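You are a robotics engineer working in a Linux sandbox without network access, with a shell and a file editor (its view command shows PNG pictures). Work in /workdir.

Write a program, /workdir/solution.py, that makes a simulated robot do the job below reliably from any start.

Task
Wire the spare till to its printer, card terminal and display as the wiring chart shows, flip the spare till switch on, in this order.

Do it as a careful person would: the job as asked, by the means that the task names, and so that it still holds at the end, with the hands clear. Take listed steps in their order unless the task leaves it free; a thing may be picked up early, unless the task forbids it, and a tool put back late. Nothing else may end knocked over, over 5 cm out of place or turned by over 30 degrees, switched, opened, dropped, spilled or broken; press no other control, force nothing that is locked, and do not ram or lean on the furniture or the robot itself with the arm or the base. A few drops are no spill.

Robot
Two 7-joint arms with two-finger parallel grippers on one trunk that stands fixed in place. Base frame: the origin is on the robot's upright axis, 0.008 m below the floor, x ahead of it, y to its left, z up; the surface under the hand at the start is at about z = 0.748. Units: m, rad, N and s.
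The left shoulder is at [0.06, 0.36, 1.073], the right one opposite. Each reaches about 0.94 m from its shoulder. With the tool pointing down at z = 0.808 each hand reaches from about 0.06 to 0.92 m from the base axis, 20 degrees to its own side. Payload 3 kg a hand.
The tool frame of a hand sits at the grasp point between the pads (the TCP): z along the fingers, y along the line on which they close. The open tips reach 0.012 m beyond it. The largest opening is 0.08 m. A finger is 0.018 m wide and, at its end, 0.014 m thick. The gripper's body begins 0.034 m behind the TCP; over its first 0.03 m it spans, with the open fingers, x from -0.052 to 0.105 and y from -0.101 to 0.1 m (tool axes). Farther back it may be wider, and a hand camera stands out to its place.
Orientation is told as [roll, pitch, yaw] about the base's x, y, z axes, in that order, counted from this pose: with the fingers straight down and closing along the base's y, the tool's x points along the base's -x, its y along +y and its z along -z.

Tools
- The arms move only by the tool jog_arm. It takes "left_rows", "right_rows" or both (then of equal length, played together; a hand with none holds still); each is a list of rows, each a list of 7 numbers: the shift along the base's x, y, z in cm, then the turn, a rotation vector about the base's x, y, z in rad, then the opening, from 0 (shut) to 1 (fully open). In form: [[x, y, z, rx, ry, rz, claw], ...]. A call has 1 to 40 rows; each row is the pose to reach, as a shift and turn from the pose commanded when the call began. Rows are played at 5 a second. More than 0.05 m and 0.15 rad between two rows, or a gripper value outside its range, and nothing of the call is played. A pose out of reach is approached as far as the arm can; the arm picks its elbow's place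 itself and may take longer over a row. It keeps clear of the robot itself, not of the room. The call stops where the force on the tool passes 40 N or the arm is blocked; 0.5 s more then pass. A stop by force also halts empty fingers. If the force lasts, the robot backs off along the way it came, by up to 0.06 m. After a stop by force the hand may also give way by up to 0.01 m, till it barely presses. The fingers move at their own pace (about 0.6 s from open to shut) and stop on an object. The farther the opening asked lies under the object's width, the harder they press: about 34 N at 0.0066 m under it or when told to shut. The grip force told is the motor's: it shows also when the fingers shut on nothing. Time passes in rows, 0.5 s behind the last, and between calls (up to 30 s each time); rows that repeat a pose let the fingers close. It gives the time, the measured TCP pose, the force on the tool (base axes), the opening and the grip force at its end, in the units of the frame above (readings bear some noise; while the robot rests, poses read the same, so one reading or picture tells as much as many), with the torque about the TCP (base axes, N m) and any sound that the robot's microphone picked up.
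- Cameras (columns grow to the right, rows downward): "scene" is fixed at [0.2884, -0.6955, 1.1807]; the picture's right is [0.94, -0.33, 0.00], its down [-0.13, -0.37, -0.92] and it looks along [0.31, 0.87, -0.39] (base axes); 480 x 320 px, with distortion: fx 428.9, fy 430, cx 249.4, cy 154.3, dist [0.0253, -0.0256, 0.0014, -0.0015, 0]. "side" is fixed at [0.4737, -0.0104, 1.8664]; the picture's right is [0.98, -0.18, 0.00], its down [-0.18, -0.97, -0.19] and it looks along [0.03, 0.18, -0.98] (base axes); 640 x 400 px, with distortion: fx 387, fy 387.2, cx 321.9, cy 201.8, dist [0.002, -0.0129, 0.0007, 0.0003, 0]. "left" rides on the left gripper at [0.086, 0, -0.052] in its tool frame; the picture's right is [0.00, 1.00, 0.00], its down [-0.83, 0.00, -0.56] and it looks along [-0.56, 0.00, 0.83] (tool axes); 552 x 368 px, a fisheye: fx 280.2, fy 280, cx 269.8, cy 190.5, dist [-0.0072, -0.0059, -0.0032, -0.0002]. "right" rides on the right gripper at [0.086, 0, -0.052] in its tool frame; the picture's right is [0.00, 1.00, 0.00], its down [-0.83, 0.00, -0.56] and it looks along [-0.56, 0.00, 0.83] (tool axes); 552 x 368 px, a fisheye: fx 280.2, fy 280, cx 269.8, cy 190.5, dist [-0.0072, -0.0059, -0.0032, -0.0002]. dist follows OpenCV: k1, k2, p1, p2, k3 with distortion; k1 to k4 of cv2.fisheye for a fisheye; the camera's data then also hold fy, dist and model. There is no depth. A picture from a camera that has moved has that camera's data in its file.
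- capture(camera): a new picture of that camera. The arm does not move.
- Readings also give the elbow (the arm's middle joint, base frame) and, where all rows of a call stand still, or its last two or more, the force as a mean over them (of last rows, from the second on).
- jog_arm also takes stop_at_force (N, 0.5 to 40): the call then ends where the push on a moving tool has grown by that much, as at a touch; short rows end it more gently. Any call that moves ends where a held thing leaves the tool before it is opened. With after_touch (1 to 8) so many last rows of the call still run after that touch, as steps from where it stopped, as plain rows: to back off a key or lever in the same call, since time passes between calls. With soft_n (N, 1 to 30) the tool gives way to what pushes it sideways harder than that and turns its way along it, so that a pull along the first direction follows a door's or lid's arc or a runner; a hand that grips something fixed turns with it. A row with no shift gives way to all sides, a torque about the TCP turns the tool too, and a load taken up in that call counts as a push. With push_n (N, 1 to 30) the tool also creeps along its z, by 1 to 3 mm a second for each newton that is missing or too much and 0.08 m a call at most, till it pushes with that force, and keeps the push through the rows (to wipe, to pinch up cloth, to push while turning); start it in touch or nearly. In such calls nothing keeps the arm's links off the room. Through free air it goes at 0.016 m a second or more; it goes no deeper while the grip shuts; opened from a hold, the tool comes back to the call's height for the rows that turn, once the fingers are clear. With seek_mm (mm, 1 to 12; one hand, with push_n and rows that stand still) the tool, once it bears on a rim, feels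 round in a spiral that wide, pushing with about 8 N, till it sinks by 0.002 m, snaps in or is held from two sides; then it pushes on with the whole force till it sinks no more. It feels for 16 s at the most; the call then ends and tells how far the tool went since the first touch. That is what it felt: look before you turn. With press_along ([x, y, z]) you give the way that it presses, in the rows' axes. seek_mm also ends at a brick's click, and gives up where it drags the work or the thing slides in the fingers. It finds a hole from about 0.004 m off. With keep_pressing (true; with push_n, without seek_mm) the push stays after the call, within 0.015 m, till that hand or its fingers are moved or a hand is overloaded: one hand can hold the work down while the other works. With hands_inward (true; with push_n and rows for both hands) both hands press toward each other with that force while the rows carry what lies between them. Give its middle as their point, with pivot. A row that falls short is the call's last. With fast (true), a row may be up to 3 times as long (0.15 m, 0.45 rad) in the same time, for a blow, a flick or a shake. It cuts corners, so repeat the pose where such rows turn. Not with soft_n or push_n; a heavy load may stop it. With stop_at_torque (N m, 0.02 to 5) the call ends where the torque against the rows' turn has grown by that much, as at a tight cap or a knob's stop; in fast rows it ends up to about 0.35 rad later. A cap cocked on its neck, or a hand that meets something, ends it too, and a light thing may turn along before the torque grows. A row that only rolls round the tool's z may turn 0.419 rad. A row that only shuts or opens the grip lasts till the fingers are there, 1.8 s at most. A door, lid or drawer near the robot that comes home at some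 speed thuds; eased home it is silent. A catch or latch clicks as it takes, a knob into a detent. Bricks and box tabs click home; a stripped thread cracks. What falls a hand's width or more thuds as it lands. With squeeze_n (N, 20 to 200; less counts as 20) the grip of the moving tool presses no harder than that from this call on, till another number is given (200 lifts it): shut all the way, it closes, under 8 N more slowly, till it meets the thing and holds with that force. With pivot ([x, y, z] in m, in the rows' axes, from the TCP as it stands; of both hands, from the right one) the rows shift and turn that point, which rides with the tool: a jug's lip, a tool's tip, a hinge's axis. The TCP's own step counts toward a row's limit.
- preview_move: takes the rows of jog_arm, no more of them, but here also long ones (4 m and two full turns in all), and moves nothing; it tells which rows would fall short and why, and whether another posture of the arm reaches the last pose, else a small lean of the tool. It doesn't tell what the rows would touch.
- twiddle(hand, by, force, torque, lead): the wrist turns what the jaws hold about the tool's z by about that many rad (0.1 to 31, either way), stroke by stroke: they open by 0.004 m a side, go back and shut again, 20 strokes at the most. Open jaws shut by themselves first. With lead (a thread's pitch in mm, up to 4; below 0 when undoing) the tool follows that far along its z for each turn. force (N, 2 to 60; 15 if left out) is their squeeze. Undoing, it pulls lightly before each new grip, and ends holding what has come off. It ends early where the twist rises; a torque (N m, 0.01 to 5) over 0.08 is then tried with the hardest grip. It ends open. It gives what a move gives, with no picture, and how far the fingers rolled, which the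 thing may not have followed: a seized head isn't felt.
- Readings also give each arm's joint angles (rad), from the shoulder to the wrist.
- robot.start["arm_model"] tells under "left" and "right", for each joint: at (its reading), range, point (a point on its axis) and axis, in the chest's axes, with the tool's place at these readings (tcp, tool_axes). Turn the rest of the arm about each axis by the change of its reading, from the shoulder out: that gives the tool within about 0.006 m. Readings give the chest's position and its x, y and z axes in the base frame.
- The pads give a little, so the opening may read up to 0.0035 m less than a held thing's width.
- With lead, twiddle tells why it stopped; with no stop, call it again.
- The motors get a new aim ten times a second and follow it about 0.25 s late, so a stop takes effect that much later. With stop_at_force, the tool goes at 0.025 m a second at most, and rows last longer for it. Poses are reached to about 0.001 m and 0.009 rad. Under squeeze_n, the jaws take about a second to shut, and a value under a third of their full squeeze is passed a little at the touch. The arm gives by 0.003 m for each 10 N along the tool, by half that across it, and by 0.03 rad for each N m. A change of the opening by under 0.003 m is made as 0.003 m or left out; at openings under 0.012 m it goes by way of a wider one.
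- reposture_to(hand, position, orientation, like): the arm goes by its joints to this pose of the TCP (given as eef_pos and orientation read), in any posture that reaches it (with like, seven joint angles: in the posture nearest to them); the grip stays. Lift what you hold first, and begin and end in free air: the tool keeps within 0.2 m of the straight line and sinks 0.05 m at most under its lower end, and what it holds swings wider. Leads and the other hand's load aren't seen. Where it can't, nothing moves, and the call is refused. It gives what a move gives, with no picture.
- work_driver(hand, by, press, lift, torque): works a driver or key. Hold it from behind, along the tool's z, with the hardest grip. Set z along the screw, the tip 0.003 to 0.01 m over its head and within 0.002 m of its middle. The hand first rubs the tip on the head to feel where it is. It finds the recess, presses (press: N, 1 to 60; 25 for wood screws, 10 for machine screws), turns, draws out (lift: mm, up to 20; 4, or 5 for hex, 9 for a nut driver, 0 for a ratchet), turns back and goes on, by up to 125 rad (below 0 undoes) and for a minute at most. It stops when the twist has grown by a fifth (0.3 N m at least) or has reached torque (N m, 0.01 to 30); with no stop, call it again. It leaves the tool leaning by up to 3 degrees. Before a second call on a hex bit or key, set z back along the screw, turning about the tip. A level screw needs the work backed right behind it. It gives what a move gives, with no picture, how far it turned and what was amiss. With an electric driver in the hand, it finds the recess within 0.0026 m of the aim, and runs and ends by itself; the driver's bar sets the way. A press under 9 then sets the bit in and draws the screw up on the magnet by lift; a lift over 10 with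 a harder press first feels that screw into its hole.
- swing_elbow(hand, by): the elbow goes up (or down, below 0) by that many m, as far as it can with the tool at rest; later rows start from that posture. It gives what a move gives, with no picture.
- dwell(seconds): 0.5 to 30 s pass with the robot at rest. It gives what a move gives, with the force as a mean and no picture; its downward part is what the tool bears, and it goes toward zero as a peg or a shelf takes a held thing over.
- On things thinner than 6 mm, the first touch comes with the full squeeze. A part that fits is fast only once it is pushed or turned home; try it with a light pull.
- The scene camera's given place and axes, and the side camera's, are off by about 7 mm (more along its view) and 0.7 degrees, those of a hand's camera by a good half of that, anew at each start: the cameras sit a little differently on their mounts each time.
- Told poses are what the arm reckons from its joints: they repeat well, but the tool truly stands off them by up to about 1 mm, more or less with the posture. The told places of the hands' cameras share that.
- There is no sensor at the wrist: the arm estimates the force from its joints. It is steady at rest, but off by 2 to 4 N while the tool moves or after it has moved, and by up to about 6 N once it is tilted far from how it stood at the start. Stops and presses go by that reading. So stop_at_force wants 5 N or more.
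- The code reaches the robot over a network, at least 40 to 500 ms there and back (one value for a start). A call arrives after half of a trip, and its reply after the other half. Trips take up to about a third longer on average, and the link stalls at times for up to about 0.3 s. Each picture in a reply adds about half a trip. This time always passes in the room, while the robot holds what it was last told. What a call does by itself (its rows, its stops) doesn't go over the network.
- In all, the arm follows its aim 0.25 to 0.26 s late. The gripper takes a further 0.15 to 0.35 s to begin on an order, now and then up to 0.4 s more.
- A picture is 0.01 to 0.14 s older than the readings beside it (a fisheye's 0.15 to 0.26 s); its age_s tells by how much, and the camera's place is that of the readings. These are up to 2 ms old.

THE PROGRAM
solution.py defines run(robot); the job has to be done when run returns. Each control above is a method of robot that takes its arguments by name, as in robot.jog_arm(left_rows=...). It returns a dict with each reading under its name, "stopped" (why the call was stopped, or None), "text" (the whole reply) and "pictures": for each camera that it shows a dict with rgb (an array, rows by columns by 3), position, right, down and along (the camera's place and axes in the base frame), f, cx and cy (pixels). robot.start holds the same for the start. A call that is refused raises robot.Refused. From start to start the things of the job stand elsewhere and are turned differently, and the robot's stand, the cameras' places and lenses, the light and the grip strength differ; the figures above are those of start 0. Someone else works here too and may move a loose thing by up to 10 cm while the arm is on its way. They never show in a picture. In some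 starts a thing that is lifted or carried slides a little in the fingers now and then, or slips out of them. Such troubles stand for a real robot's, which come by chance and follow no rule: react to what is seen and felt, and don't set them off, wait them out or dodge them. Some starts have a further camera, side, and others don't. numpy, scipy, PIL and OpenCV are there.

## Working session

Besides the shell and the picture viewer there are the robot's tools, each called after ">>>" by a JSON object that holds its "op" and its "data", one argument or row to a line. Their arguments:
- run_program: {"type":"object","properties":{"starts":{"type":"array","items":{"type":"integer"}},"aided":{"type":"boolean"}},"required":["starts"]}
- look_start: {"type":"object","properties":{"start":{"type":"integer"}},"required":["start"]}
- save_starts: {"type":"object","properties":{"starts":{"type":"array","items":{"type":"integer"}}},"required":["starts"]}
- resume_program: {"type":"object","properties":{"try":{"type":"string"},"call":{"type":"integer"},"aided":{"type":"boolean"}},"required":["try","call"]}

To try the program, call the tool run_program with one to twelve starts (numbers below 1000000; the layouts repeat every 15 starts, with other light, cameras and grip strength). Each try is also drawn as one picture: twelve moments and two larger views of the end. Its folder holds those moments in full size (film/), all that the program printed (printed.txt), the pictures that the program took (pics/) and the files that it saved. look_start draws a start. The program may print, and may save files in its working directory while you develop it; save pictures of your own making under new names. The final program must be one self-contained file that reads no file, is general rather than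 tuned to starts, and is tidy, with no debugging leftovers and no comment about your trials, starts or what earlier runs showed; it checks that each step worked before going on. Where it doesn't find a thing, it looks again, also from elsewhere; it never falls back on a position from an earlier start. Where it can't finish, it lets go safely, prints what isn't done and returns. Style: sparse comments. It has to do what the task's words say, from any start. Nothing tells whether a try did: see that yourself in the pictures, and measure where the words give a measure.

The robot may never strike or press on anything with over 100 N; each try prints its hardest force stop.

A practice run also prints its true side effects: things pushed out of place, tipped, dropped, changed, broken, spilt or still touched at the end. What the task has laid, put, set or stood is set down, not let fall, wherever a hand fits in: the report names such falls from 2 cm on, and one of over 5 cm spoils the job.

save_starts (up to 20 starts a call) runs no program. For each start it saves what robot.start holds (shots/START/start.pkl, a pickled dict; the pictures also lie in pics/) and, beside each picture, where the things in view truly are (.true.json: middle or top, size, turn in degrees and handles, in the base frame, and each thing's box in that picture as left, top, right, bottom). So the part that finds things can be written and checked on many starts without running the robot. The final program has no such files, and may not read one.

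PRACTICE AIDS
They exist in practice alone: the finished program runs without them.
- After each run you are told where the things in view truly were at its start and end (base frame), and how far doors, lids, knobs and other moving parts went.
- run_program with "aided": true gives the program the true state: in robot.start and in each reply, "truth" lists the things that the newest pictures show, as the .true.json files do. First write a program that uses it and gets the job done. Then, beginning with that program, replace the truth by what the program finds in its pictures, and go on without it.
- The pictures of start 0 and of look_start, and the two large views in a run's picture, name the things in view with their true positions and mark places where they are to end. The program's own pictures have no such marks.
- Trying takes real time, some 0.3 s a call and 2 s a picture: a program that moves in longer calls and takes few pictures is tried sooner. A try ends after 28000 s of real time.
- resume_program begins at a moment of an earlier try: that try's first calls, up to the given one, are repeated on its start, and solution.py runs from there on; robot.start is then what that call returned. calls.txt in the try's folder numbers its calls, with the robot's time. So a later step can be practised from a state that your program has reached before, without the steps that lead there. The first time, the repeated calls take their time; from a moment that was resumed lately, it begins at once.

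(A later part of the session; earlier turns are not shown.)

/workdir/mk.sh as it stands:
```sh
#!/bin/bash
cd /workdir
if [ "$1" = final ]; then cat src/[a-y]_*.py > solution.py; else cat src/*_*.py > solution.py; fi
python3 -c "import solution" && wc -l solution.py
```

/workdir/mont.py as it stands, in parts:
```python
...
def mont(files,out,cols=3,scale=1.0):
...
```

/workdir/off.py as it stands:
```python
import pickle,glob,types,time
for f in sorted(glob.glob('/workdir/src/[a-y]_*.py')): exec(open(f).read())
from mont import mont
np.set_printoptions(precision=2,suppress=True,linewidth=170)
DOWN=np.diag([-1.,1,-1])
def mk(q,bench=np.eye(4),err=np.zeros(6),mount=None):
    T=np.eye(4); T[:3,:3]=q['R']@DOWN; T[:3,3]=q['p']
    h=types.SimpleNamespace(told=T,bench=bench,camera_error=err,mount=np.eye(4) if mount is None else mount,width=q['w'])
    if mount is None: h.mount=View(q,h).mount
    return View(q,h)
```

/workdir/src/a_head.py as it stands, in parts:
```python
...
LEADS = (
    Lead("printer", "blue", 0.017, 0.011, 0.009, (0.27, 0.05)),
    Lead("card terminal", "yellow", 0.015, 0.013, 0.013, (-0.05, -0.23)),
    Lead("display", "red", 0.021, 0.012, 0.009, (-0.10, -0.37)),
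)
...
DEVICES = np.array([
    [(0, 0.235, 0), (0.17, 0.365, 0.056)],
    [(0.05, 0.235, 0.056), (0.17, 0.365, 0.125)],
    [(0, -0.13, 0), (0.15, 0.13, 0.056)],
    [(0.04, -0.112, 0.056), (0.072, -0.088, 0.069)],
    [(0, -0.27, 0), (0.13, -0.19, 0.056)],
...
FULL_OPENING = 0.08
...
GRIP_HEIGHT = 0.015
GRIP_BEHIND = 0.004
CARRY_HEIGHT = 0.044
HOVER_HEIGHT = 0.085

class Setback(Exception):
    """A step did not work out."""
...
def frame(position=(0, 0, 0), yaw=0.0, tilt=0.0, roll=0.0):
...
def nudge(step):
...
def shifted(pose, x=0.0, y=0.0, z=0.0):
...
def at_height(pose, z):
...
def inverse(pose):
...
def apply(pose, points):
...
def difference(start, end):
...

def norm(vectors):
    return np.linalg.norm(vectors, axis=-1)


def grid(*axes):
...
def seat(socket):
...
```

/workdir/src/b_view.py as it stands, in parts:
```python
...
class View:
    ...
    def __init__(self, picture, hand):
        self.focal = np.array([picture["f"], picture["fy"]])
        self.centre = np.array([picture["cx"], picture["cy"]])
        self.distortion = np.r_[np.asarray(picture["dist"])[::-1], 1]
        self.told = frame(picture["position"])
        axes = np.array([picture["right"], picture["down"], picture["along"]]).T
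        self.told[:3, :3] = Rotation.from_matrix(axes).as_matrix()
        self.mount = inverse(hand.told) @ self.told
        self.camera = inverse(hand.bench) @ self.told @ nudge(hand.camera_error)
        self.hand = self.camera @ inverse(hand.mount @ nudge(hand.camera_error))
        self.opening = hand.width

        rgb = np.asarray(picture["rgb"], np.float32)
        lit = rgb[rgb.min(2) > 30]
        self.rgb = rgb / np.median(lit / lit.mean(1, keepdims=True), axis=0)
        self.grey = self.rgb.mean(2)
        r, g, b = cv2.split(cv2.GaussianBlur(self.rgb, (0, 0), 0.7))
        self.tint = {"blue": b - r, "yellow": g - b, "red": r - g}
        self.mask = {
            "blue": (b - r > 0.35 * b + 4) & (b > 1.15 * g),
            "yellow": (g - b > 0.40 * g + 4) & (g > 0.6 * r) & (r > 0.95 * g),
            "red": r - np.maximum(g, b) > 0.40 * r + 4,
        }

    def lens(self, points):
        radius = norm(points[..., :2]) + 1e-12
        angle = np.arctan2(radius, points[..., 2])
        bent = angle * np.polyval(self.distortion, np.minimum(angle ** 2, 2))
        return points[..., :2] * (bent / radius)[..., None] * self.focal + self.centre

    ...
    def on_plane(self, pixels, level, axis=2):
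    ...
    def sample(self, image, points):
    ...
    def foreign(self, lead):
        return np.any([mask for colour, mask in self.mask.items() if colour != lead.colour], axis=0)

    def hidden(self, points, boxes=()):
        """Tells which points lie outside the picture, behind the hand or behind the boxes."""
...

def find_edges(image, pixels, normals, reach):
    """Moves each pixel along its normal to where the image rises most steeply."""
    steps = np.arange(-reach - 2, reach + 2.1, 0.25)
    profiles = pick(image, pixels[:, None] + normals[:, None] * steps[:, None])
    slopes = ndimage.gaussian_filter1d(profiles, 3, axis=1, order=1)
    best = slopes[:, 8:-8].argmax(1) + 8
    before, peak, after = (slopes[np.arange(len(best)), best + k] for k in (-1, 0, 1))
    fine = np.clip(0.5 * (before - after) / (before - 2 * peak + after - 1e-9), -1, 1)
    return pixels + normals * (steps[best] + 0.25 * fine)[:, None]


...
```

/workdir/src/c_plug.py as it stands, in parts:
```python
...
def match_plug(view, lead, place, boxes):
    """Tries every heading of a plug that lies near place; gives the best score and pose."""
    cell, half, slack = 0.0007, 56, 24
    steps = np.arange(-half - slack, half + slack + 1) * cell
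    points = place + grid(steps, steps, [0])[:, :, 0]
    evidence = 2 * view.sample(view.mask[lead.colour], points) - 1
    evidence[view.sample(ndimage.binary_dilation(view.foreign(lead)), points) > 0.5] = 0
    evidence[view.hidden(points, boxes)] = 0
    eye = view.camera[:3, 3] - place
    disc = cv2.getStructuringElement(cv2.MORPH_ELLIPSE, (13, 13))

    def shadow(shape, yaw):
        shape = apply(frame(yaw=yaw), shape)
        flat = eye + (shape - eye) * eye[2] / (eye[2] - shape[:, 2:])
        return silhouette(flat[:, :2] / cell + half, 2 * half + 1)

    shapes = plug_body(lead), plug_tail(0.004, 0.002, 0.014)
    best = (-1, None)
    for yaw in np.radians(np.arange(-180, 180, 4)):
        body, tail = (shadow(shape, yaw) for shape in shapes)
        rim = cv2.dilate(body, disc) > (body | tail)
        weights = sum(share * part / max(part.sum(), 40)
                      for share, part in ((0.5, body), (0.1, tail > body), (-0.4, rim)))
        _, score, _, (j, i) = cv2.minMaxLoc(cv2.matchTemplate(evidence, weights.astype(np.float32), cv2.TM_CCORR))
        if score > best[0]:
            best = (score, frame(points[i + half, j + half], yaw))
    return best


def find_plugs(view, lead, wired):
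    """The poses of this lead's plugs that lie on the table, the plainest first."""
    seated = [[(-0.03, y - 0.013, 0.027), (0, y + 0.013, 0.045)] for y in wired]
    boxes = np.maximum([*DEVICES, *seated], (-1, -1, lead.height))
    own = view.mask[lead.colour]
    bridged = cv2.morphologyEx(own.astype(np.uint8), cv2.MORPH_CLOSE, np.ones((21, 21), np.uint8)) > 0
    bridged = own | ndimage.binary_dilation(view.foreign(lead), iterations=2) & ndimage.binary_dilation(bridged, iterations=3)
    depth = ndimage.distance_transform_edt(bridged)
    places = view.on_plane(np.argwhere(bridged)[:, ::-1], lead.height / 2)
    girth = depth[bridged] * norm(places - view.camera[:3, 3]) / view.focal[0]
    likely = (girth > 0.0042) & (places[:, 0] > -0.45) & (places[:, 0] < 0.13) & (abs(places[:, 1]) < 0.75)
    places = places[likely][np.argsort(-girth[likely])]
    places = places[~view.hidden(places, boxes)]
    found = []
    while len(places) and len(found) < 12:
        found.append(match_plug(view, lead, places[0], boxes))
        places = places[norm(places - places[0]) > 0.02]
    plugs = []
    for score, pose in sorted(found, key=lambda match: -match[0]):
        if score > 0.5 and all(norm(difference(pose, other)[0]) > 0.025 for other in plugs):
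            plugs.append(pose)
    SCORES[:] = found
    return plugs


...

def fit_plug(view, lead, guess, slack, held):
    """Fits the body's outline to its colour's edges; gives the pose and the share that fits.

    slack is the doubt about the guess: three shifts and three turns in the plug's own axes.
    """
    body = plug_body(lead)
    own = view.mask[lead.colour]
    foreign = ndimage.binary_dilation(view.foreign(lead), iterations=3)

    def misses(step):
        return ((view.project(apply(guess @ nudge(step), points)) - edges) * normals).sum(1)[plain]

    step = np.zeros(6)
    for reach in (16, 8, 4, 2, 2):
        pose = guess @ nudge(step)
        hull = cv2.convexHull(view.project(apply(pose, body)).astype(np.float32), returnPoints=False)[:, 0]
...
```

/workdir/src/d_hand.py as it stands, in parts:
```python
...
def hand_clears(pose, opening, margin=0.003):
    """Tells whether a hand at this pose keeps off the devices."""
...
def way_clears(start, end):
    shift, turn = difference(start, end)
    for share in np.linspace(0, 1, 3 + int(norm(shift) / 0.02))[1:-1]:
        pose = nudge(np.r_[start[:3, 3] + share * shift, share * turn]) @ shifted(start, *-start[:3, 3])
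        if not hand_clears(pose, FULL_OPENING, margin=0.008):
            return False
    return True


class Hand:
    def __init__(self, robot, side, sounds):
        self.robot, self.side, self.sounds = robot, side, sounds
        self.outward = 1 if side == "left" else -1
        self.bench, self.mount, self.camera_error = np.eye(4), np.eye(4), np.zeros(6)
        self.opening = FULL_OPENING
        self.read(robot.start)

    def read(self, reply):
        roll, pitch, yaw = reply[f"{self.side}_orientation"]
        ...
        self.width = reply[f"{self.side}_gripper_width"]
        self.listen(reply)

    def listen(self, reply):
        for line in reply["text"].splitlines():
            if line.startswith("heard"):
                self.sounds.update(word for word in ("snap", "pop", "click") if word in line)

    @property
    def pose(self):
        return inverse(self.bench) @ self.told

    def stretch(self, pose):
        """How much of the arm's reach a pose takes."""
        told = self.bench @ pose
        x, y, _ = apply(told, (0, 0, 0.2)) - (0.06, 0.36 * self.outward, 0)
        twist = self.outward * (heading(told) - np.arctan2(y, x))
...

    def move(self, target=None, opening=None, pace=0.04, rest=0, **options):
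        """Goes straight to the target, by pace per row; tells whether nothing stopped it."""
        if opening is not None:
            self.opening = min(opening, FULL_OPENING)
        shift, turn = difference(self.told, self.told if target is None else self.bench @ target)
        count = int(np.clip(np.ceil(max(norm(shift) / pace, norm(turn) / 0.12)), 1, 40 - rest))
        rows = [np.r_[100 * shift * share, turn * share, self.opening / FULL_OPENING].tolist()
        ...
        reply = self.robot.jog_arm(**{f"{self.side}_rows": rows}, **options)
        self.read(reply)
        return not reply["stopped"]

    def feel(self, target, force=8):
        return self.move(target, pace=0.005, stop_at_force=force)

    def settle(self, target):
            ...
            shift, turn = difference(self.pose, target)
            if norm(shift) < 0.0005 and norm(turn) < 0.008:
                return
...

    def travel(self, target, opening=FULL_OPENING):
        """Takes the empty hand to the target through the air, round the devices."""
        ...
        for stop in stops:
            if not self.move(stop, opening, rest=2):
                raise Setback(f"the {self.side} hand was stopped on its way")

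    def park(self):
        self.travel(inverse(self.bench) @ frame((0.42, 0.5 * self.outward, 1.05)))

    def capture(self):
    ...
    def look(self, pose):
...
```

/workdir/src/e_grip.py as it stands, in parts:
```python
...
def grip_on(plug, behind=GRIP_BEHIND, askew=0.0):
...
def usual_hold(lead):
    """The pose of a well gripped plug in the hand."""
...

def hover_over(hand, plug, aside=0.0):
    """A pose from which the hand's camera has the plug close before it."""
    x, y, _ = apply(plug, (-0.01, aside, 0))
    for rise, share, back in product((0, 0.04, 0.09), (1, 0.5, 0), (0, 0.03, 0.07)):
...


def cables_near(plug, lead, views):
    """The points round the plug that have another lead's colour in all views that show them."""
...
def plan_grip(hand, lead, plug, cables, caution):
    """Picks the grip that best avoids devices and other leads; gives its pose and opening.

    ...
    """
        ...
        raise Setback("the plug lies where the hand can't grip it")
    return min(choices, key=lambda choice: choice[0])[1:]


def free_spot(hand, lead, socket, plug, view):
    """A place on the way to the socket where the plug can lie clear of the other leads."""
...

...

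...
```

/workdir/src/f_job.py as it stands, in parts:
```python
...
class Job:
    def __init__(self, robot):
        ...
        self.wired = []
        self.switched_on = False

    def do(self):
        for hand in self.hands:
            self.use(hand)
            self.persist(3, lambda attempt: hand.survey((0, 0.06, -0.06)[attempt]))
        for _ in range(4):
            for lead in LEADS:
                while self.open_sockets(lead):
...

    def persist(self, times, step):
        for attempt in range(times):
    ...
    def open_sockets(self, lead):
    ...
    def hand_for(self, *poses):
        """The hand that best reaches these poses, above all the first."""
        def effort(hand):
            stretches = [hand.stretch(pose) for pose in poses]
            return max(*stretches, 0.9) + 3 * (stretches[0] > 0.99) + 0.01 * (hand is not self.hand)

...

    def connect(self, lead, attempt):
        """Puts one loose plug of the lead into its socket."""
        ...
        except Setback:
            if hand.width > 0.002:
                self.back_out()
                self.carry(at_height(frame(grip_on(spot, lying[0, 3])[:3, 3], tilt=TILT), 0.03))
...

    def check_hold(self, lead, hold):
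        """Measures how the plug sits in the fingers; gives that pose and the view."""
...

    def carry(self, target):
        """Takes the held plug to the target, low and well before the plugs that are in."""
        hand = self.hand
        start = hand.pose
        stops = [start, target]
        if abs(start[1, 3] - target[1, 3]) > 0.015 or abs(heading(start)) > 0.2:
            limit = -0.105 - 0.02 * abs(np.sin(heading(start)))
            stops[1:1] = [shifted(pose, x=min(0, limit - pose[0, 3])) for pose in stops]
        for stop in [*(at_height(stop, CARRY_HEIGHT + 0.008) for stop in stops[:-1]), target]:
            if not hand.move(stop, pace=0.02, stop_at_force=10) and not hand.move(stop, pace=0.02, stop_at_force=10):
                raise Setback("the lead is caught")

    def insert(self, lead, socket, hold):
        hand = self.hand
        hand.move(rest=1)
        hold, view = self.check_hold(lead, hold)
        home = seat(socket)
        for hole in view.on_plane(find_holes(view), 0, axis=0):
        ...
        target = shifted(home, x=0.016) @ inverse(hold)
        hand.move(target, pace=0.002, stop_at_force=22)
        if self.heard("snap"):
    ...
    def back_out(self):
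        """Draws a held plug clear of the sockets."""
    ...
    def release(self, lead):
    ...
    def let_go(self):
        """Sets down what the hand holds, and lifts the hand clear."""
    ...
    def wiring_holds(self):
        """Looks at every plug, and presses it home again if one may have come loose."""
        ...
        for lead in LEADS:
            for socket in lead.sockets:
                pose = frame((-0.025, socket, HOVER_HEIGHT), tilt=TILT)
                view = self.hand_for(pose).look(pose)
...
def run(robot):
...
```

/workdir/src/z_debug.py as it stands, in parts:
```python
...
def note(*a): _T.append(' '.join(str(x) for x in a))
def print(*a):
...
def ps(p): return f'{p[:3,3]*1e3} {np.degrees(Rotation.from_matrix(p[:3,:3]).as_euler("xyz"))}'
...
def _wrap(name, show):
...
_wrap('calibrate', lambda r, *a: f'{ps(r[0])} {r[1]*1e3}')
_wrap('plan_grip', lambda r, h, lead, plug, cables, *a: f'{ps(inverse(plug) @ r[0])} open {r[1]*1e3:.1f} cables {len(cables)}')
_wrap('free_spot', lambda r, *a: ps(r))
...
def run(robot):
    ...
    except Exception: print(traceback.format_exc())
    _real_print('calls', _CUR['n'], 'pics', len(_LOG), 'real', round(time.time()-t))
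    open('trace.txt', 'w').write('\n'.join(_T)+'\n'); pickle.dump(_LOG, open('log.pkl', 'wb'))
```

View /workdir/v/a.png

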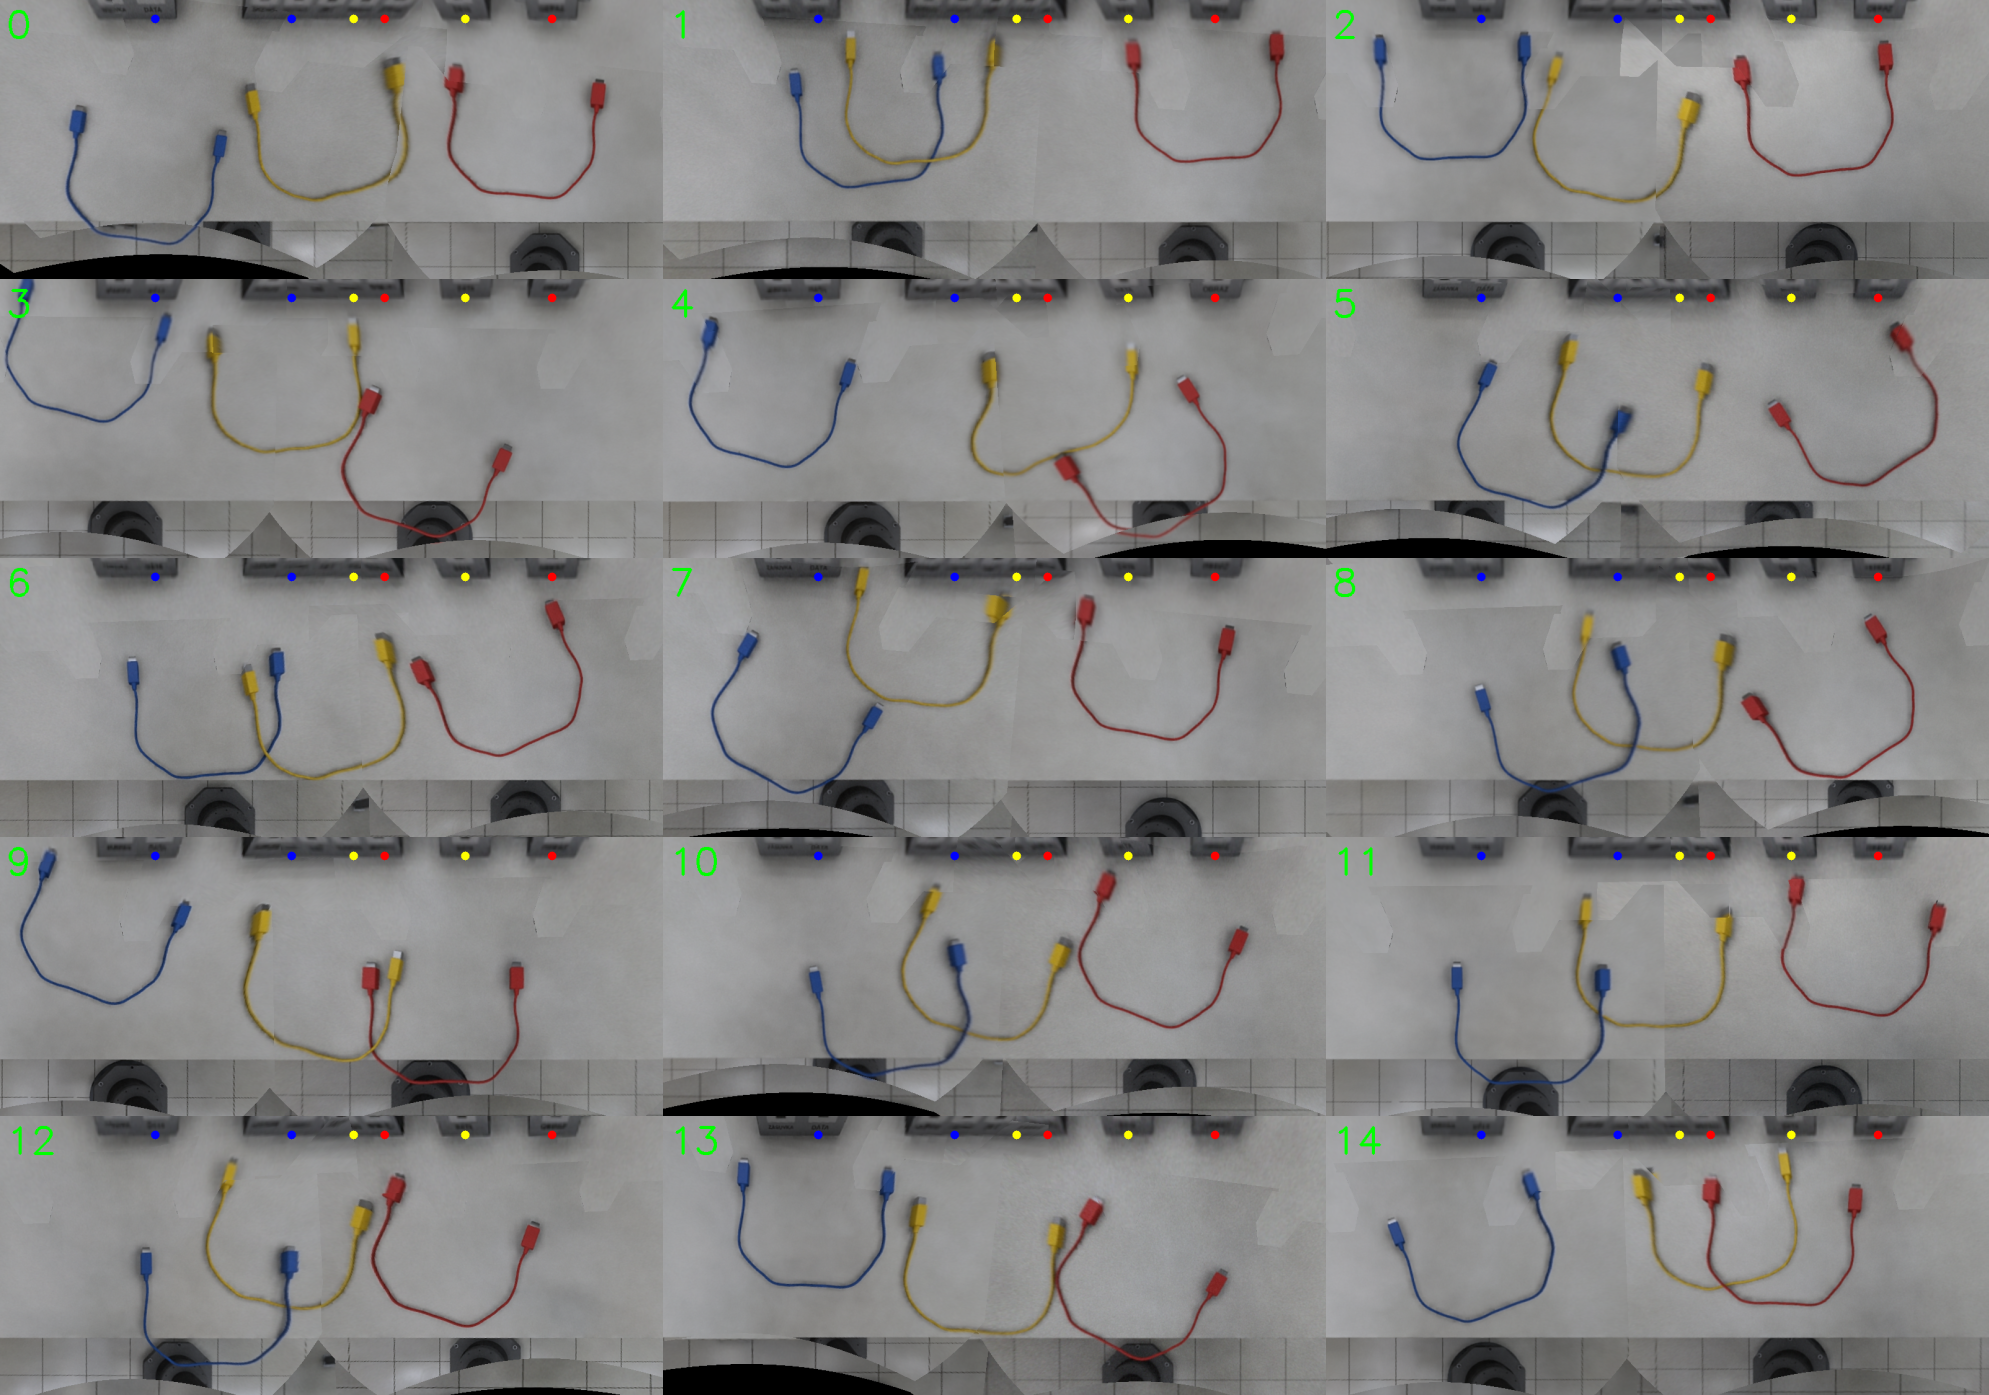

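```bash
cd /workdir && python3 - <<'E'
import re
s=open('src/c_plug.py').read()
a=s.index('def find_plugs'); b=s.index('def fit_plug')
s=s[:a]+'''def find_plugs(view, lead, wired, near=None):
    """The poses of this lead's plugs that lie on the table, the plainest first."""
    seated = [[(-0.03, y - 0.013, 0.027), (0, y + 0.013, 0.045)] for y in wired]
    boxes = np.maximum([*DEVICES, *seated], (-1, -1, lead.height))
    own = view.mask[lead.colour]
    closed = cv2.morphologyEx(own.astype(np.uint8), cv2.MORPH_CLOSE, np.ones((21, 21), np.uint8))
    bridged = own | (grown(view.foreign(lead), 2) & grown(closed, 3))
    places = view.on_plane(np.argwhere(bridged)[:, ::-1], lead.height / 2)
    girth = ndimage.distance_transform_edt(bridged)[bridged] * norm(places - view.camera[:3, 3]) / view.focal[0]
    likely = (girth > 0.0042) & (places[:, 0] > -0.45) & (places[:, 0] < 0.13) & (abs(places[:, 1]) < 0.65)
    if near is not None:
        likely &= norm(places - near[:3, 3]) < 0.035
    places = places[likely][np.argsort(-girth[likely])]
    places = places[~view.hidden(places, boxes)]
    matches = []
    while len(places) and len(matches) < 12:
        score, pose = match_plug(view, lead, places[0], boxes)
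        matches.append((score, pose))
        places = places[(norm(places - places[0]) > 0.015) & (norm(places - pose[:3, 3]) > 0.035 * score)]
    return distinct(pose for score, pose in sorted(matches, key=lambda match: -match[0]) if score > 0.5)


def distinct(plugs):
    kept = []
    for plug in plugs:
        if all(norm(difference(plug, other)[0]) > 0.025 for other in kept):
            kept.append(plug)
    return kept


def lies_on(view, upper, lower):
    """Where two leads cross, the lower one is seen cut into more pieces."""
    def pieces(lead, other):
        labels, _ = ndimage.label(view.mask[lead.colour], np.ones((3, 3)))
        touching = np.unique(labels[grown(view.mask[other.colour], 6) & on_table])
        return sum(np.count_nonzero(labels == label) > 40 for label in touching if label)

    rows, columns = view.grey.shape
    on_table = view.on_plane(grid(np.arange(rows), np.arange(columns))[..., ::-1], 0)[..., 0] < 0
    return pieces(lower, upper) > pieces(upper, lower)


'''+s[b:]
s=s.replace('ndimage.binary_dilation(view.foreign(lead))','grown(view.foreign(lead), 1)').replace('ndimage.binary_dilation(view.foreign(lead), iterations=3)','grown(view.foreign(lead), 3)')
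open('src/c_plug.py','w').write(s)
s=open('src/b_view.py').read()
s=s.replace('''def find_edges(''','''def grown(mask, radius):
    disc = cv2.getStructuringElement(cv2.MORPH_ELLIPSE, (2 * radius + 1,) * 2)
    return cv2.dilate(mask.astype(np.uint8), disc) > 0


def find_edges(''')
open('src/b_view.py','w').write(s)
s=open('src/c_plug.py').read()
s=s.replace('''    disc = cv2.getStructuringElement(cv2.MORPH_ELLIPSE, (13, 13))
''','').replace('rim = cv2.dilate(body, disc) > (body | tail)','rim = grown(body, 6) > (body | tail)')
open('src/c_plug.py','w').write(s)
E
cat > t6.py <<'E'
from off import *
B=pickle.load(open('v/ba2.pkl','rb'))
for s in range(15):
    L=pickle.load(open(glob.glob(f'runs/00[45]_start{s}/log.pkl')[0],'rb')); o=[]
    for k in(0,2,1,10):
        q=L[k]; x=B[s,q['side']]; v=mk(q,frame(x[6:9]-[0,0,.036],x[9]),x[:6])
        o.append([a.colour[0]+'>'+b.colour[0] for a in LEADS for b in LEADS if a is not b and lies_on(v,a,b)])
    print(s,o)
import cProfile
cProfile.run('[find_plugs(v,l,[]) for l in LEADS]; mk(q)',sort='tottime',filename='v/prof')
import pstats; pstats.Stats('v/prof').sort_stats('tottime').print_stats(6)
E
python3 t6.py
```

```text
0 [[], [], [], []]
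1 [[], ['y>b'], [], []]
2 [[], [], [], []]
3 [['b>y'], [], [], ['r>y']]
4 [[], [], [], []]
5 [[], ['b>y'], [], []]
6 [[], ['y>b'], [], []]
7 [[], [], [], []]
8 [[], ['y>b'], [], []]
9 [[], [], [], ['y>r']]
10 [[], [], [], []]
11 [[], ['b>y'], [], []]
12 [[], [], [], []]
13 [[], [], [], ['r>y']]
14 [['b>y'], [], [], ['r>y']]
Sun Jan  3 23:44:57 2027    v/prof

         40360 function calls in 0.880 seconds

   Ordered by: internal time
   List reduced from 199 to 6 due to restriction <6>

   ncalls  tottime  percall  cumtime  percall filename:lineno(function)
      450    0.436    0.001    0.436    0.001 {matchTemplate}
     1684    0.195    0.000    0.195    0.000 {method 'reduce' of 'numpy.ufunc' objects}
       16    0.048    0.003    0.197    0.012 <string>:106(crosses)
      461    0.026    0.000    0.026    0.000 {dilate}
     1800    0.017    0.000    0.026    0.000 <string>:29(<genexpr>)
      945    0.015    0.000    0.022    0.000 <string>:60(frame)
```

```bash
cd /workdir && cat > t7.py <<'E'
from off import *
B=pickle.load(open('v/ba2.pkl','rb'));ims=[]
for s,k in[(1,2),(5,2),(6,2),(8,2),(10,2),(11,2),(12,2),(9,10),(14,10),(3,10),(13,10),(4,10)]:
    L=pickle.load(open(glob.glob(f'runs/00[45]_start{s}/log.pkl')[0],'rb'))
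    q=L[k]; x=B[s,q['side']]; v=mk(q,frame(x[6:9]-[0,0,.036],x[9]),x[:6]); o='blue' if k==2 else 'red'
    m=grown(v.mask[o],8)&grown(v.mask['yellow'],8)
    if not m.any(): print(s,'none'); continue
    c=np.median(np.argwhere(m),0).astype(int); print(s,c)
    M=np.stack([v.mask['blue'],v.mask['yellow'],v.mask['red']],-1).astype(np.uint8)*255
    for im in(q['rgb'][:,:,::-1],M):
        im=np.pad(im,((40,40),(40,40),(0,0)))[c[0]:c[0]+80,c[1]:c[1]+80][::-1,::-1]; im=cv2.resize(im,None,fx=4,fy=4,interpolation=cv2.INTER_NEAREST); cv2.putText(im,str(s),(5,25),0,1,(255,255,255),2); ims.append(im)
mont(ims,'v/a.png',6)
E
python3 t7.py
```

```text
1 [154 108]
5 [113  13]
6 [129  90]
8 [131  52]
10 none
11 [169  66]
12 [138  25]
9 [ 94 429]
14 [156 439]
3 [220 449]
13 [165 474]
4 [129 485]
```

View /workdir/v/a.png

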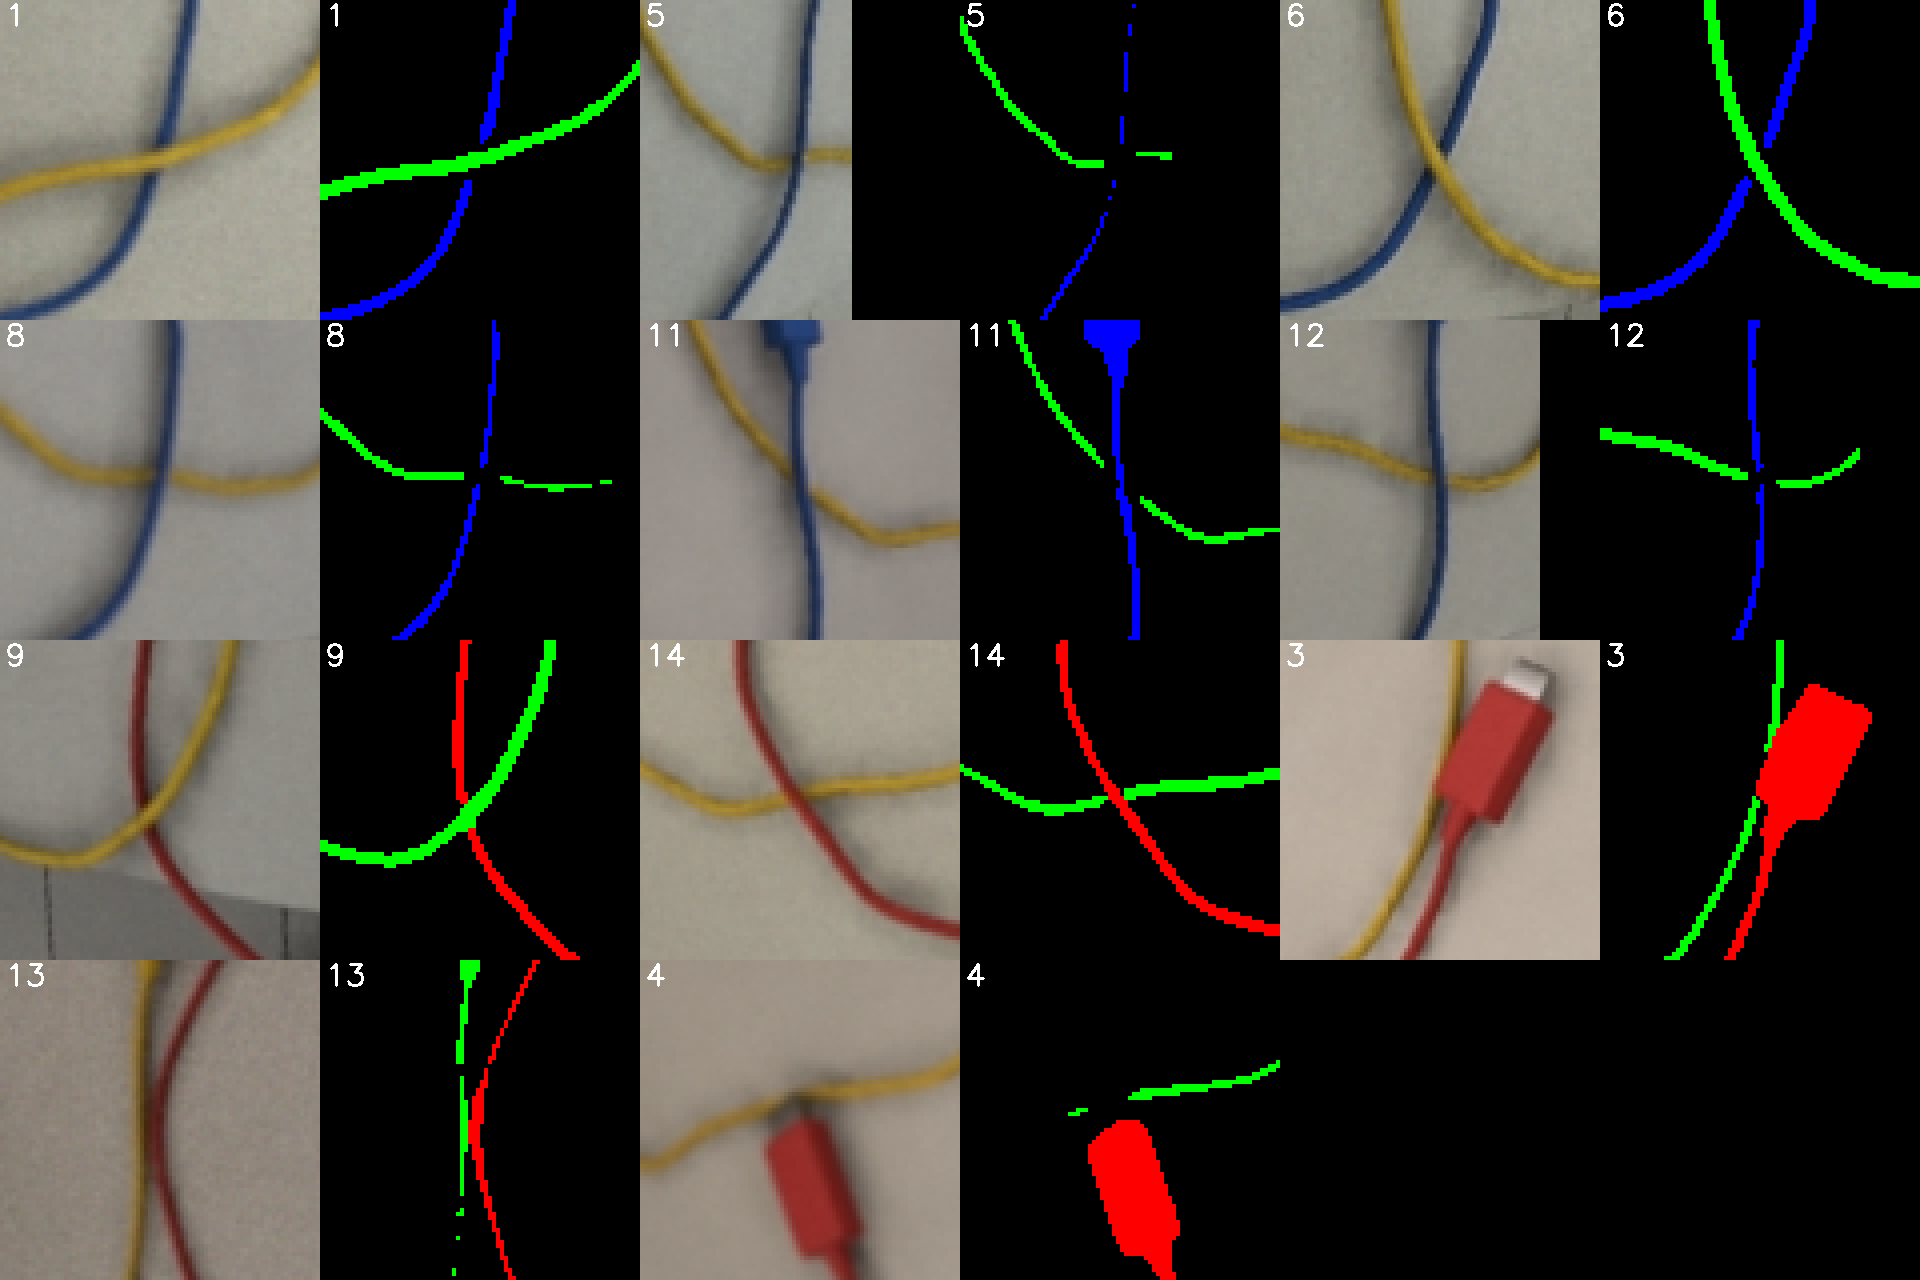

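```bash
cd /workdir && python3 - <<'E'
s=open('src/b_view.py').read()
a=s.index('        self.mask = {'); b=s.index('    def lens')
s=s[:a]+'''        purity = {
            "blue": (b - r - 4) / (b + 1) * (b - g > 0.3 * (b - r)),
            "yellow": (g - b - 4) / (g + 1) * (g - b > r - g) * (r > 0.95 * g),
            "red": (r - g - 4) / (r + 1) * (abs(g - b) < 0.4 * (r - g)),
        }
        self.mask = {colour: image > 0.4 for colour, image in purity.items()}
        self.traces = {colour: image > 0.22 for colour, image in purity.items()}

'''+s[b:]
s=s.replace('for colour, mask in self.mask.items() if colour != lead.colour','for colour, mask in self.traces.items() if colour != lead.colour')
open('src/b_view.py','w').write(s)
s=open('src/c_plug.py').read()
s=s.replace('ndimage.label(view.mask[lead.colour]','ndimage.label(view.traces[lead.colour]').replace('grown(view.mask[other.colour], 6)','grown(view.traces[other.colour], 6)')
s=s.replace('evidence[view.sample(grown(view.foreign(lead), 1), points) > 0.5] = 0','evidence[view.sample(view.foreign(lead), points) > 0.3] = 0')
open('src/c_plug.py','w').write(s)

s=open('src/d_hand.py').read()
s=s.replace('''        self.read(robot.start)
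''','''        self.read(robot.start)
        self.aim = self.told
''')
s=s.replace('''        shift, turn = difference(self.told, self.told if target is None else self.bench @ target)
''','''        aim = self.aim if target is None else self.bench @ target
        shift, turn = difference(self.aim, aim)
''')
s=s.replace('''        self.read(reply)
        return not reply["stopped"]
''','''        self.read(reply)
        arrived = not reply["stopped"] and norm(difference(aim, self.told)[0]) < 0.003
        self.aim = between(aim, self.told, 0.3) if arrived else self.told
        return not reply["stopped"]
''')
s=s.replace('''            if norm(shift) < 0.0005 and norm(turn) < 0.008:''','''            if norm(shift * (0.3, 1, 1)) < 0.0006 and norm(turn) < 0.015:''')
s=s.replace('''    shift, turn = difference(start, end)
    for share in np.linspace(0, 1, 3 + int(norm(shift) / 0.02))[1:-1]:
        pose = nudge(np.r_[start[:3, 3] + share * shift, share * turn]) @ shifted(start, *-start[:3, 3])
        if not hand_clears(pose, FULL_OPENING, margin=0.008):
            return False
    return True
''','''    shares = np.linspace(0, 1, 5 + int(norm(difference(start, end)[0]) / 0.02))[1:-1]
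    return all(hand_clears(between(start, end, share), FULL_OPENING, margin=0.008) for share in shares)
''')
s=s.replace('frame((0.42, 0.5 * self.outward, 1.05))','frame((0.42, 0.46 * self.outward, 1.1))')
open('src/d_hand.py','w').write(s)

s=open('src/a_head.py').read()
s=s.replace('''def norm(vectors):''','''def between(start, end, share):
    shift, turn = difference(start, end)
    return nudge(np.r_[start[:3, 3] + share * shift, share * turn]) @ shifted(start, *-start[:3, 3])


def norm(vectors):''').replace('CARRY_HEIGHT = 0.044\n','')
open('src/a_head.py','w').write(s)

s=open('src/e_grip.py').read()
s=s.replace('gives its pose and opening.','gives cost, pose and opening.').replace('return min(choices, key=lambda choice: choice[0])[1:]','return min(choices, key=lambda choice: choice[0])')
s=s[:s.index('def free_spot')]+'''def free_spot(hand, lead, goal, view):
    """A place before the devices, near goal, where a plug can lie clear of the other leads."""
    room = grid(np.arange(-24, 31, 3), np.arange(-42, 43, 2), (3, 12)) / 1000
    weights = np.clip((0.044 - abs(room[..., 1])) / 0.02, 0, 1)
    foreign = view.foreign(lead).astype(np.float32)
    fences = np.array([socket for other in LEADS[:LEADS.index(lead)] for socket in other.sockets])

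    def cost(spot):
        crowding = 5 * (view.sample(foreign, spot + room) * weights).mean()
        crowding += 3 * (0.065 - abs(fences - spot[1])).max(initial=0)
        too_far = 20 * max(0, hand.stretch(grip_on(frame(spot))) - 0.98)
        return abs(spot[1] - goal) + 0.7 * abs(spot[0]) + crowding + too_far

    spots = grid(np.arange(-0.19, -0.06, 0.015), goal + np.arange(-0.3, 0.301, 0.01), [0]).reshape(-1, 3)
    return frame(min(spots, key=cost))


'''
open('src/e_grip.py','w').write(s)

s=open('src/f_job.py').read()
s=s.replace('''        self.switched_on = False

''','''        self.switched_on = False
        self.overviews, self.located = [], {}
        self.shifts_left = {lead: 9 for lead in LEADS}

''',1)
a=s.index('        for _ in range(4):\n            for lead'); b=s.index('    def persist')
s=s[:a]+'''        for _ in range(45):
            due = [lead for lead in LEADS if self.open_sockets(lead)]
            if due and "pop" not in self.sounds:
                self.persist(9, lambda attempt: self.advance(due[0], attempt))
            elif self.wiring_holds():
                self.persist(4, self.switch_on)
                return

'''+s[b:]
a=s.index('    def connect('); b=s.index('    def check_hold')
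s=s[:a]+'''    def advance(self, lead, attempt):
        """Clears the way for this lead by one move, or else plugs in one of its ends."""
        self.overviews, self.located = [], {}
        errand = self.shifts_left[lead] and self.in_the_way(lead)
        if errand:
            self.shifts_left[lead] -= 1
            self.shift(*errand, attempt)
            return
        plugs = self.locate(lead)
        if not plugs:
            raise Setback(f"no loose {lead.colour} plug is in sight")

        def strain(socket):
            """How much the lead is stretched or folded if this end goes first."""
            return sum(norm(((-0.02, socket) - plug[:2, 3]) * np.sign(socket - end) - (0, 0.26))
                       for end, plug in plugs.items() if end != socket)

        self.connect(lead, min(plugs, key=strain), attempt)

    def locate(self, lead):
        """The lead's loose plugs by their sockets; the left plug belongs to the left socket."""
        sockets = self.open_sockets(lead)
        if lead in self.located or not sockets:
            return self.located.get(lead, {})
        plugs = distinct(plug for view in self.overviews for plug in find_plugs(view, lead, self.wired))
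        for x, y, z in ((-0.24, 0.07, 0.25), (-0.2, 0.2, 0.22), (-0.2, -0.1, 0.22), (-0.36, 0, 0.25),
                        (-0.13, 0.13, 0.18), (-0.13, -0.05, 0.18), (-0.26, 0.35, 0.25), (-0.26, -0.25, 0.25)):
            if len(plugs) >= len(sockets):
                break
            pose = frame((x, np.mean(sockets) + y, z))
            self.overviews.append(self.hand_for(pose).look(pose))
            plugs = distinct(find_plugs(self.overviews[-1], lead, self.wired) + plugs)
        plugs = sorted(plugs[:len(sockets)], key=lambda plug: -plug[1, 3])
        if len(plugs) == 1:
            sockets.sort(key=lambda socket: abs(socket - plugs[0][1, 3]))
        self.located[lead] = dict(zip(sockets, plugs))
        return self.located[lead]

    def in_the_way(self, lead):
        """A move for a later plug that this lead, once wired, would fence off from its socket."""
        for other in LEADS[LEADS.index(lead) + 1:][:1]:
            for socket, plug in self.locate(other).items():
                cut_off = any((plug[1, 3] - fence) * np.sign(socket - fence) < 0.042 for fence in self.open_sockets(lead))
                under_loop = min(lead.sockets) < socket < max(lead.sockets) and plug[0, 3] < -0.125
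                if cut_off or under_loop:
                    return self.first_move(other, socket, socket)
        return None

    def first_move(self, lead, socket, goal, uppermost=False):
        """Which plug has to go where, so that this one can get to goal without a tangle."""
        plugs = self.locate(lead)
        start = plugs[socket][1, 3]
        way = np.sign(goal - start)
        for other in () if uppermost else LEADS:
            for end, plug in self.locate(other).items():
                if other is not lead and min(start, goal) < plug[1, 3] < max(start, goal):
                    pose = frame((-0.22, (start + plug[1, 3]) / 2, 0.11), tilt=-0.25)
                    if lies_on(self.hand_for(pose).look(pose), other, lead):
                        return self.first_move(other, end, start - 0.08 * way, uppermost=True)
        for end, plug in plugs.items():
            span = (plug[1, 3] - start) * way
            if 0 < span < abs(goal - start) + 0.11:
                if span < 0.29:
                    return self.first_move(lead, end, start + way * min(0.37, abs(goal - start) + 0.18), uppermost)
                goal = plug[1, 3] - 0.11 * way
        return lead, socket, goal

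    def shift(self, lead, socket, goal, attempt):
        plug = self.locate(lead)[socket]
        self.hand_for(grip_on(plug), grip_on(frame((-0.07, goal, 0))))
        hold = self.pick_up(lead, plug, attempt)
        self.lay_down(lead, goal, hold)

    def connect(self, lead, socket, attempt):
        plug = self.locate(lead)[socket]
        seated = seat(socket) @ inverse(usual_hold(lead))
        hand = self.hand_for(grip_on(plug), seated)
        hold = self.pick_up(lead, plug, attempt)
        try:
            hold, _ = self.check_hold(lead, hold)
            if hand.stretch(seated) > 1:
                raise Setback("the plug has to change hands")
            self.carry(shifted(seat(socket), x=-lead.tip - 0.03) @ inverse(hold))
            self.insert(lead, socket, hold)
        except Setback:
            if hand.width > 0.002:
                self.lay_down(lead, socket, hold)
            raise
        self.wired.append(socket)
        self.release(lead)

    def sight(self, view, lead, plug):
        found = find_plugs(view, lead, self.wired, near=plug)
        if not found:
            raise Setback(f"the {lead.colour} plug is not where it was seen")
        return found[0]

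    def pick_up(self, lead, plug, attempt):
        """Looks at the plug from close by, grips and lifts it; gives its likely pose in the hand."""
        hand = self.hand
        views = [hand.look(hover_over(hand, plug))]
        plug = self.sight(views[0], lead, plug)
        caution = (1, 1, 0.3)[attempt % 3]
        cost, pose, opening = plan_grip(hand, lead, plug, cables_near(plug, lead, views), caution)
        if cost > 0:
            views += [hand.look(hover_over(hand, plug @ frame((side * 0.02, side * 0.05, 0)))) for side in (-1, 1)]
            _, pose, opening = plan_grip(hand, lead, plug, cables_near(plug, lead, views), caution)
        hand.travel(at_height(pose, HOVER_HEIGHT), opening, rest=0)
        hand.move(at_height(pose, 0.058), pace=0.015, rest=1)
        shift, turn = difference(plug, self.sight(hand.capture(), lead, plug))
        if abs(shift @ plug[:3, 1]) > 0.003 or norm(shift) > 0.008 or norm(turn) > 0.2:
            raise Setback(f"the {lead.colour} plug has moved")
        if not hand.feel(pose):
            hand.feel(pose, force=10)
        if hand.pose[2, 3] > GRIP_HEIGHT + 0.007:
            raise Setback("something is under the fingers")
        hand.move(opening=0, rest=2)
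        if hand.width < 0.002:
            raise Setback(f"the fingers missed the {lead.colour} plug")
        behind = -apply(inverse(plug), pose[:3, 3])[0]
        hold = usual_hold(lead) @ frame((behind - GRIP_BEHIND, 0, GRIP_HEIGHT - hand.pose[2, 3]))
        hand.move(shifted(hand.pose, z=0.012), pace=0.006, rest=1)
        return hold

    def lay_down(self, lead, goal, hold):
        hand = self.hand
        view = min(self.overviews, key=lambda view: abs(view.camera[1, 3] - goal))
        self.back_out()
        self.carry(at_height(grip_on(free_spot(hand, lead, goal, view), hold[0, 3]), 0.034))
        self.let_go()

'''+s[b:]
a=s.index('    def carry('); b=s.index('    def insert')
s=s[:a]+'''    def carry(self, target):
        """Takes the held plug to the target, low; where the lead catches, it goes back."""
        hand = self.hand
        start = hand.pose
        low, high = sorted((start[1, 3], target[1, 3]))
        if any(low - 0.02 < socket < high + 0.02 for socket in self.wired):
            limit, height = -0.115, 0.046
        else:
            limit, height = -0.055, max(target[2, 3], 0.036)
        stops = [start, *(shifted(pose, x=limit - pose[0, 3]) for pose in (start, target) if pose[0, 3] > limit)]
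        for stop in [*(at_height(stop, height) for stop in stops), target]:
            if not hand.move(stop, pace=0.02, stop_at_force=9) and not hand.move(stop, pace=0.02, stop_at_force=7):
                hand.move(at_height(start, height), pace=0.02, stop_at_force=15)
                self.let_go()
                raise Setback("the lead is caught")

'''+s[b:]
s=s.replace('stop_at_force=22)','stop_at_force=28)')
s=s.replace('''            if hand.width > 0.002:
                self.lay_down(lead, socket, hold)''','''            if hand.holding:
                self.lay_down(lead, socket, hold)''').replace('''        if hand.width < 0.002:
            raise''','''        if not hand.holding:
            raise''').replace('''            if hand.width > 0.002:
                self.back_out()''','''            if hand.holding:
                self.back_out()''')
s=s.replace('''            for socket in lead.sockets:
                pose = frame((-0.025''','''            for socket in [socket for socket in lead.sockets if socket in self.wired]:
                pose = frame((-0.025''')
s=s.replace('return max(*stretches, 0.9)','return max(*stretches, 0.94)')
open('src/f_job.py','w').write(s)

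s=open('src/d_hand.py').read()
s=s.replace('''    def stretch(self''','''    @property
    def holding(self):
        return self.opening == 0 and self.width > 0.0015

    def stretch(self''').replace('def travel(self, target, opening=FULL_OPENING):','def travel(self, target, opening=FULL_OPENING, rest=2):').replace('if not self.move(stop, opening, rest=2):','if not self.move(stop, opening, rest=rest if stop is target else 0):')
open('src/d_hand.py','w').write(s)
s=open('src/e_grip.py').read()
s=s.replace('def hover_over(hand, plug, aside=0.0):','def hover_over(hand, plug):').replace('apply(plug, (-0.01, aside, 0))','apply(plug, (-0.01, 0, 0))')
open('src/e_grip.py','w').write(s)
s=open('src/z_debug.py').read()
s=s.replace("""f'{ps(inverse(plug) @ r[0])} open {r[1]*1e3:.1f} cables {len(cables)}')""","""f'cost {r[0]:.2f} {ps(inverse(plug) @ r[1])} open {r[2]*1e3:.1f} cables {len(cables)}')
_wrap('lies_on', lambda r, v, a, b: f'{a.colour} on {b.colour} {r}')
_STEPS = []
def _step(name):
    f = getattr(Job, name)
    def g(s, lead, socket, *a):
        t = f'{name[0]}:{lead.colour[0].upper()}{lead.sockets.index(socket)+1}' + (f'>{a[0]*1e3:.0f}' if name == 'shift' else '')
        _STEPS.append(t); note('=====', t, {l.colour: [ps(p) for p in d.values()] for l, d in s.located.items()})
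        return f(s, lead, socket, *a)
    setattr(Job, name, g)
for _n in ('shift', 'connect', 'press_home'): _step(_n)""").replace("_real_print('calls',","_real_print(*_STEPS, 'calls',")
open('src/z_debug.py','w').write(s)
E
python3 t6.py | head -15; ./mk.sh
```

```text
0 [[], [], [], []]
1 [[], ['y>b'], [], []]
2 [[], [], ['b>y'], []]
3 [[], [], [], ['r>y']]
4 [[], [], ['r>y'], ['r>y']]
5 [[], [], [], []]
6 [['y>b'], ['y>b'], [], []]
7 [[], [], [], []]
8 [['b>y'], ['b>y'], [], []]
9 [['y>r'], [], ['y>r'], ['y>r']]
10 [['b>y'], [], [], []]
11 [[], ['b>y'], ['y>b'], []]
12 [[], ['b>y'], [], []]
13 [['y>r'], [], [], []]
14 [['r>y'], [], ['r>y'], ['r>y']]
1034 solution.py
```

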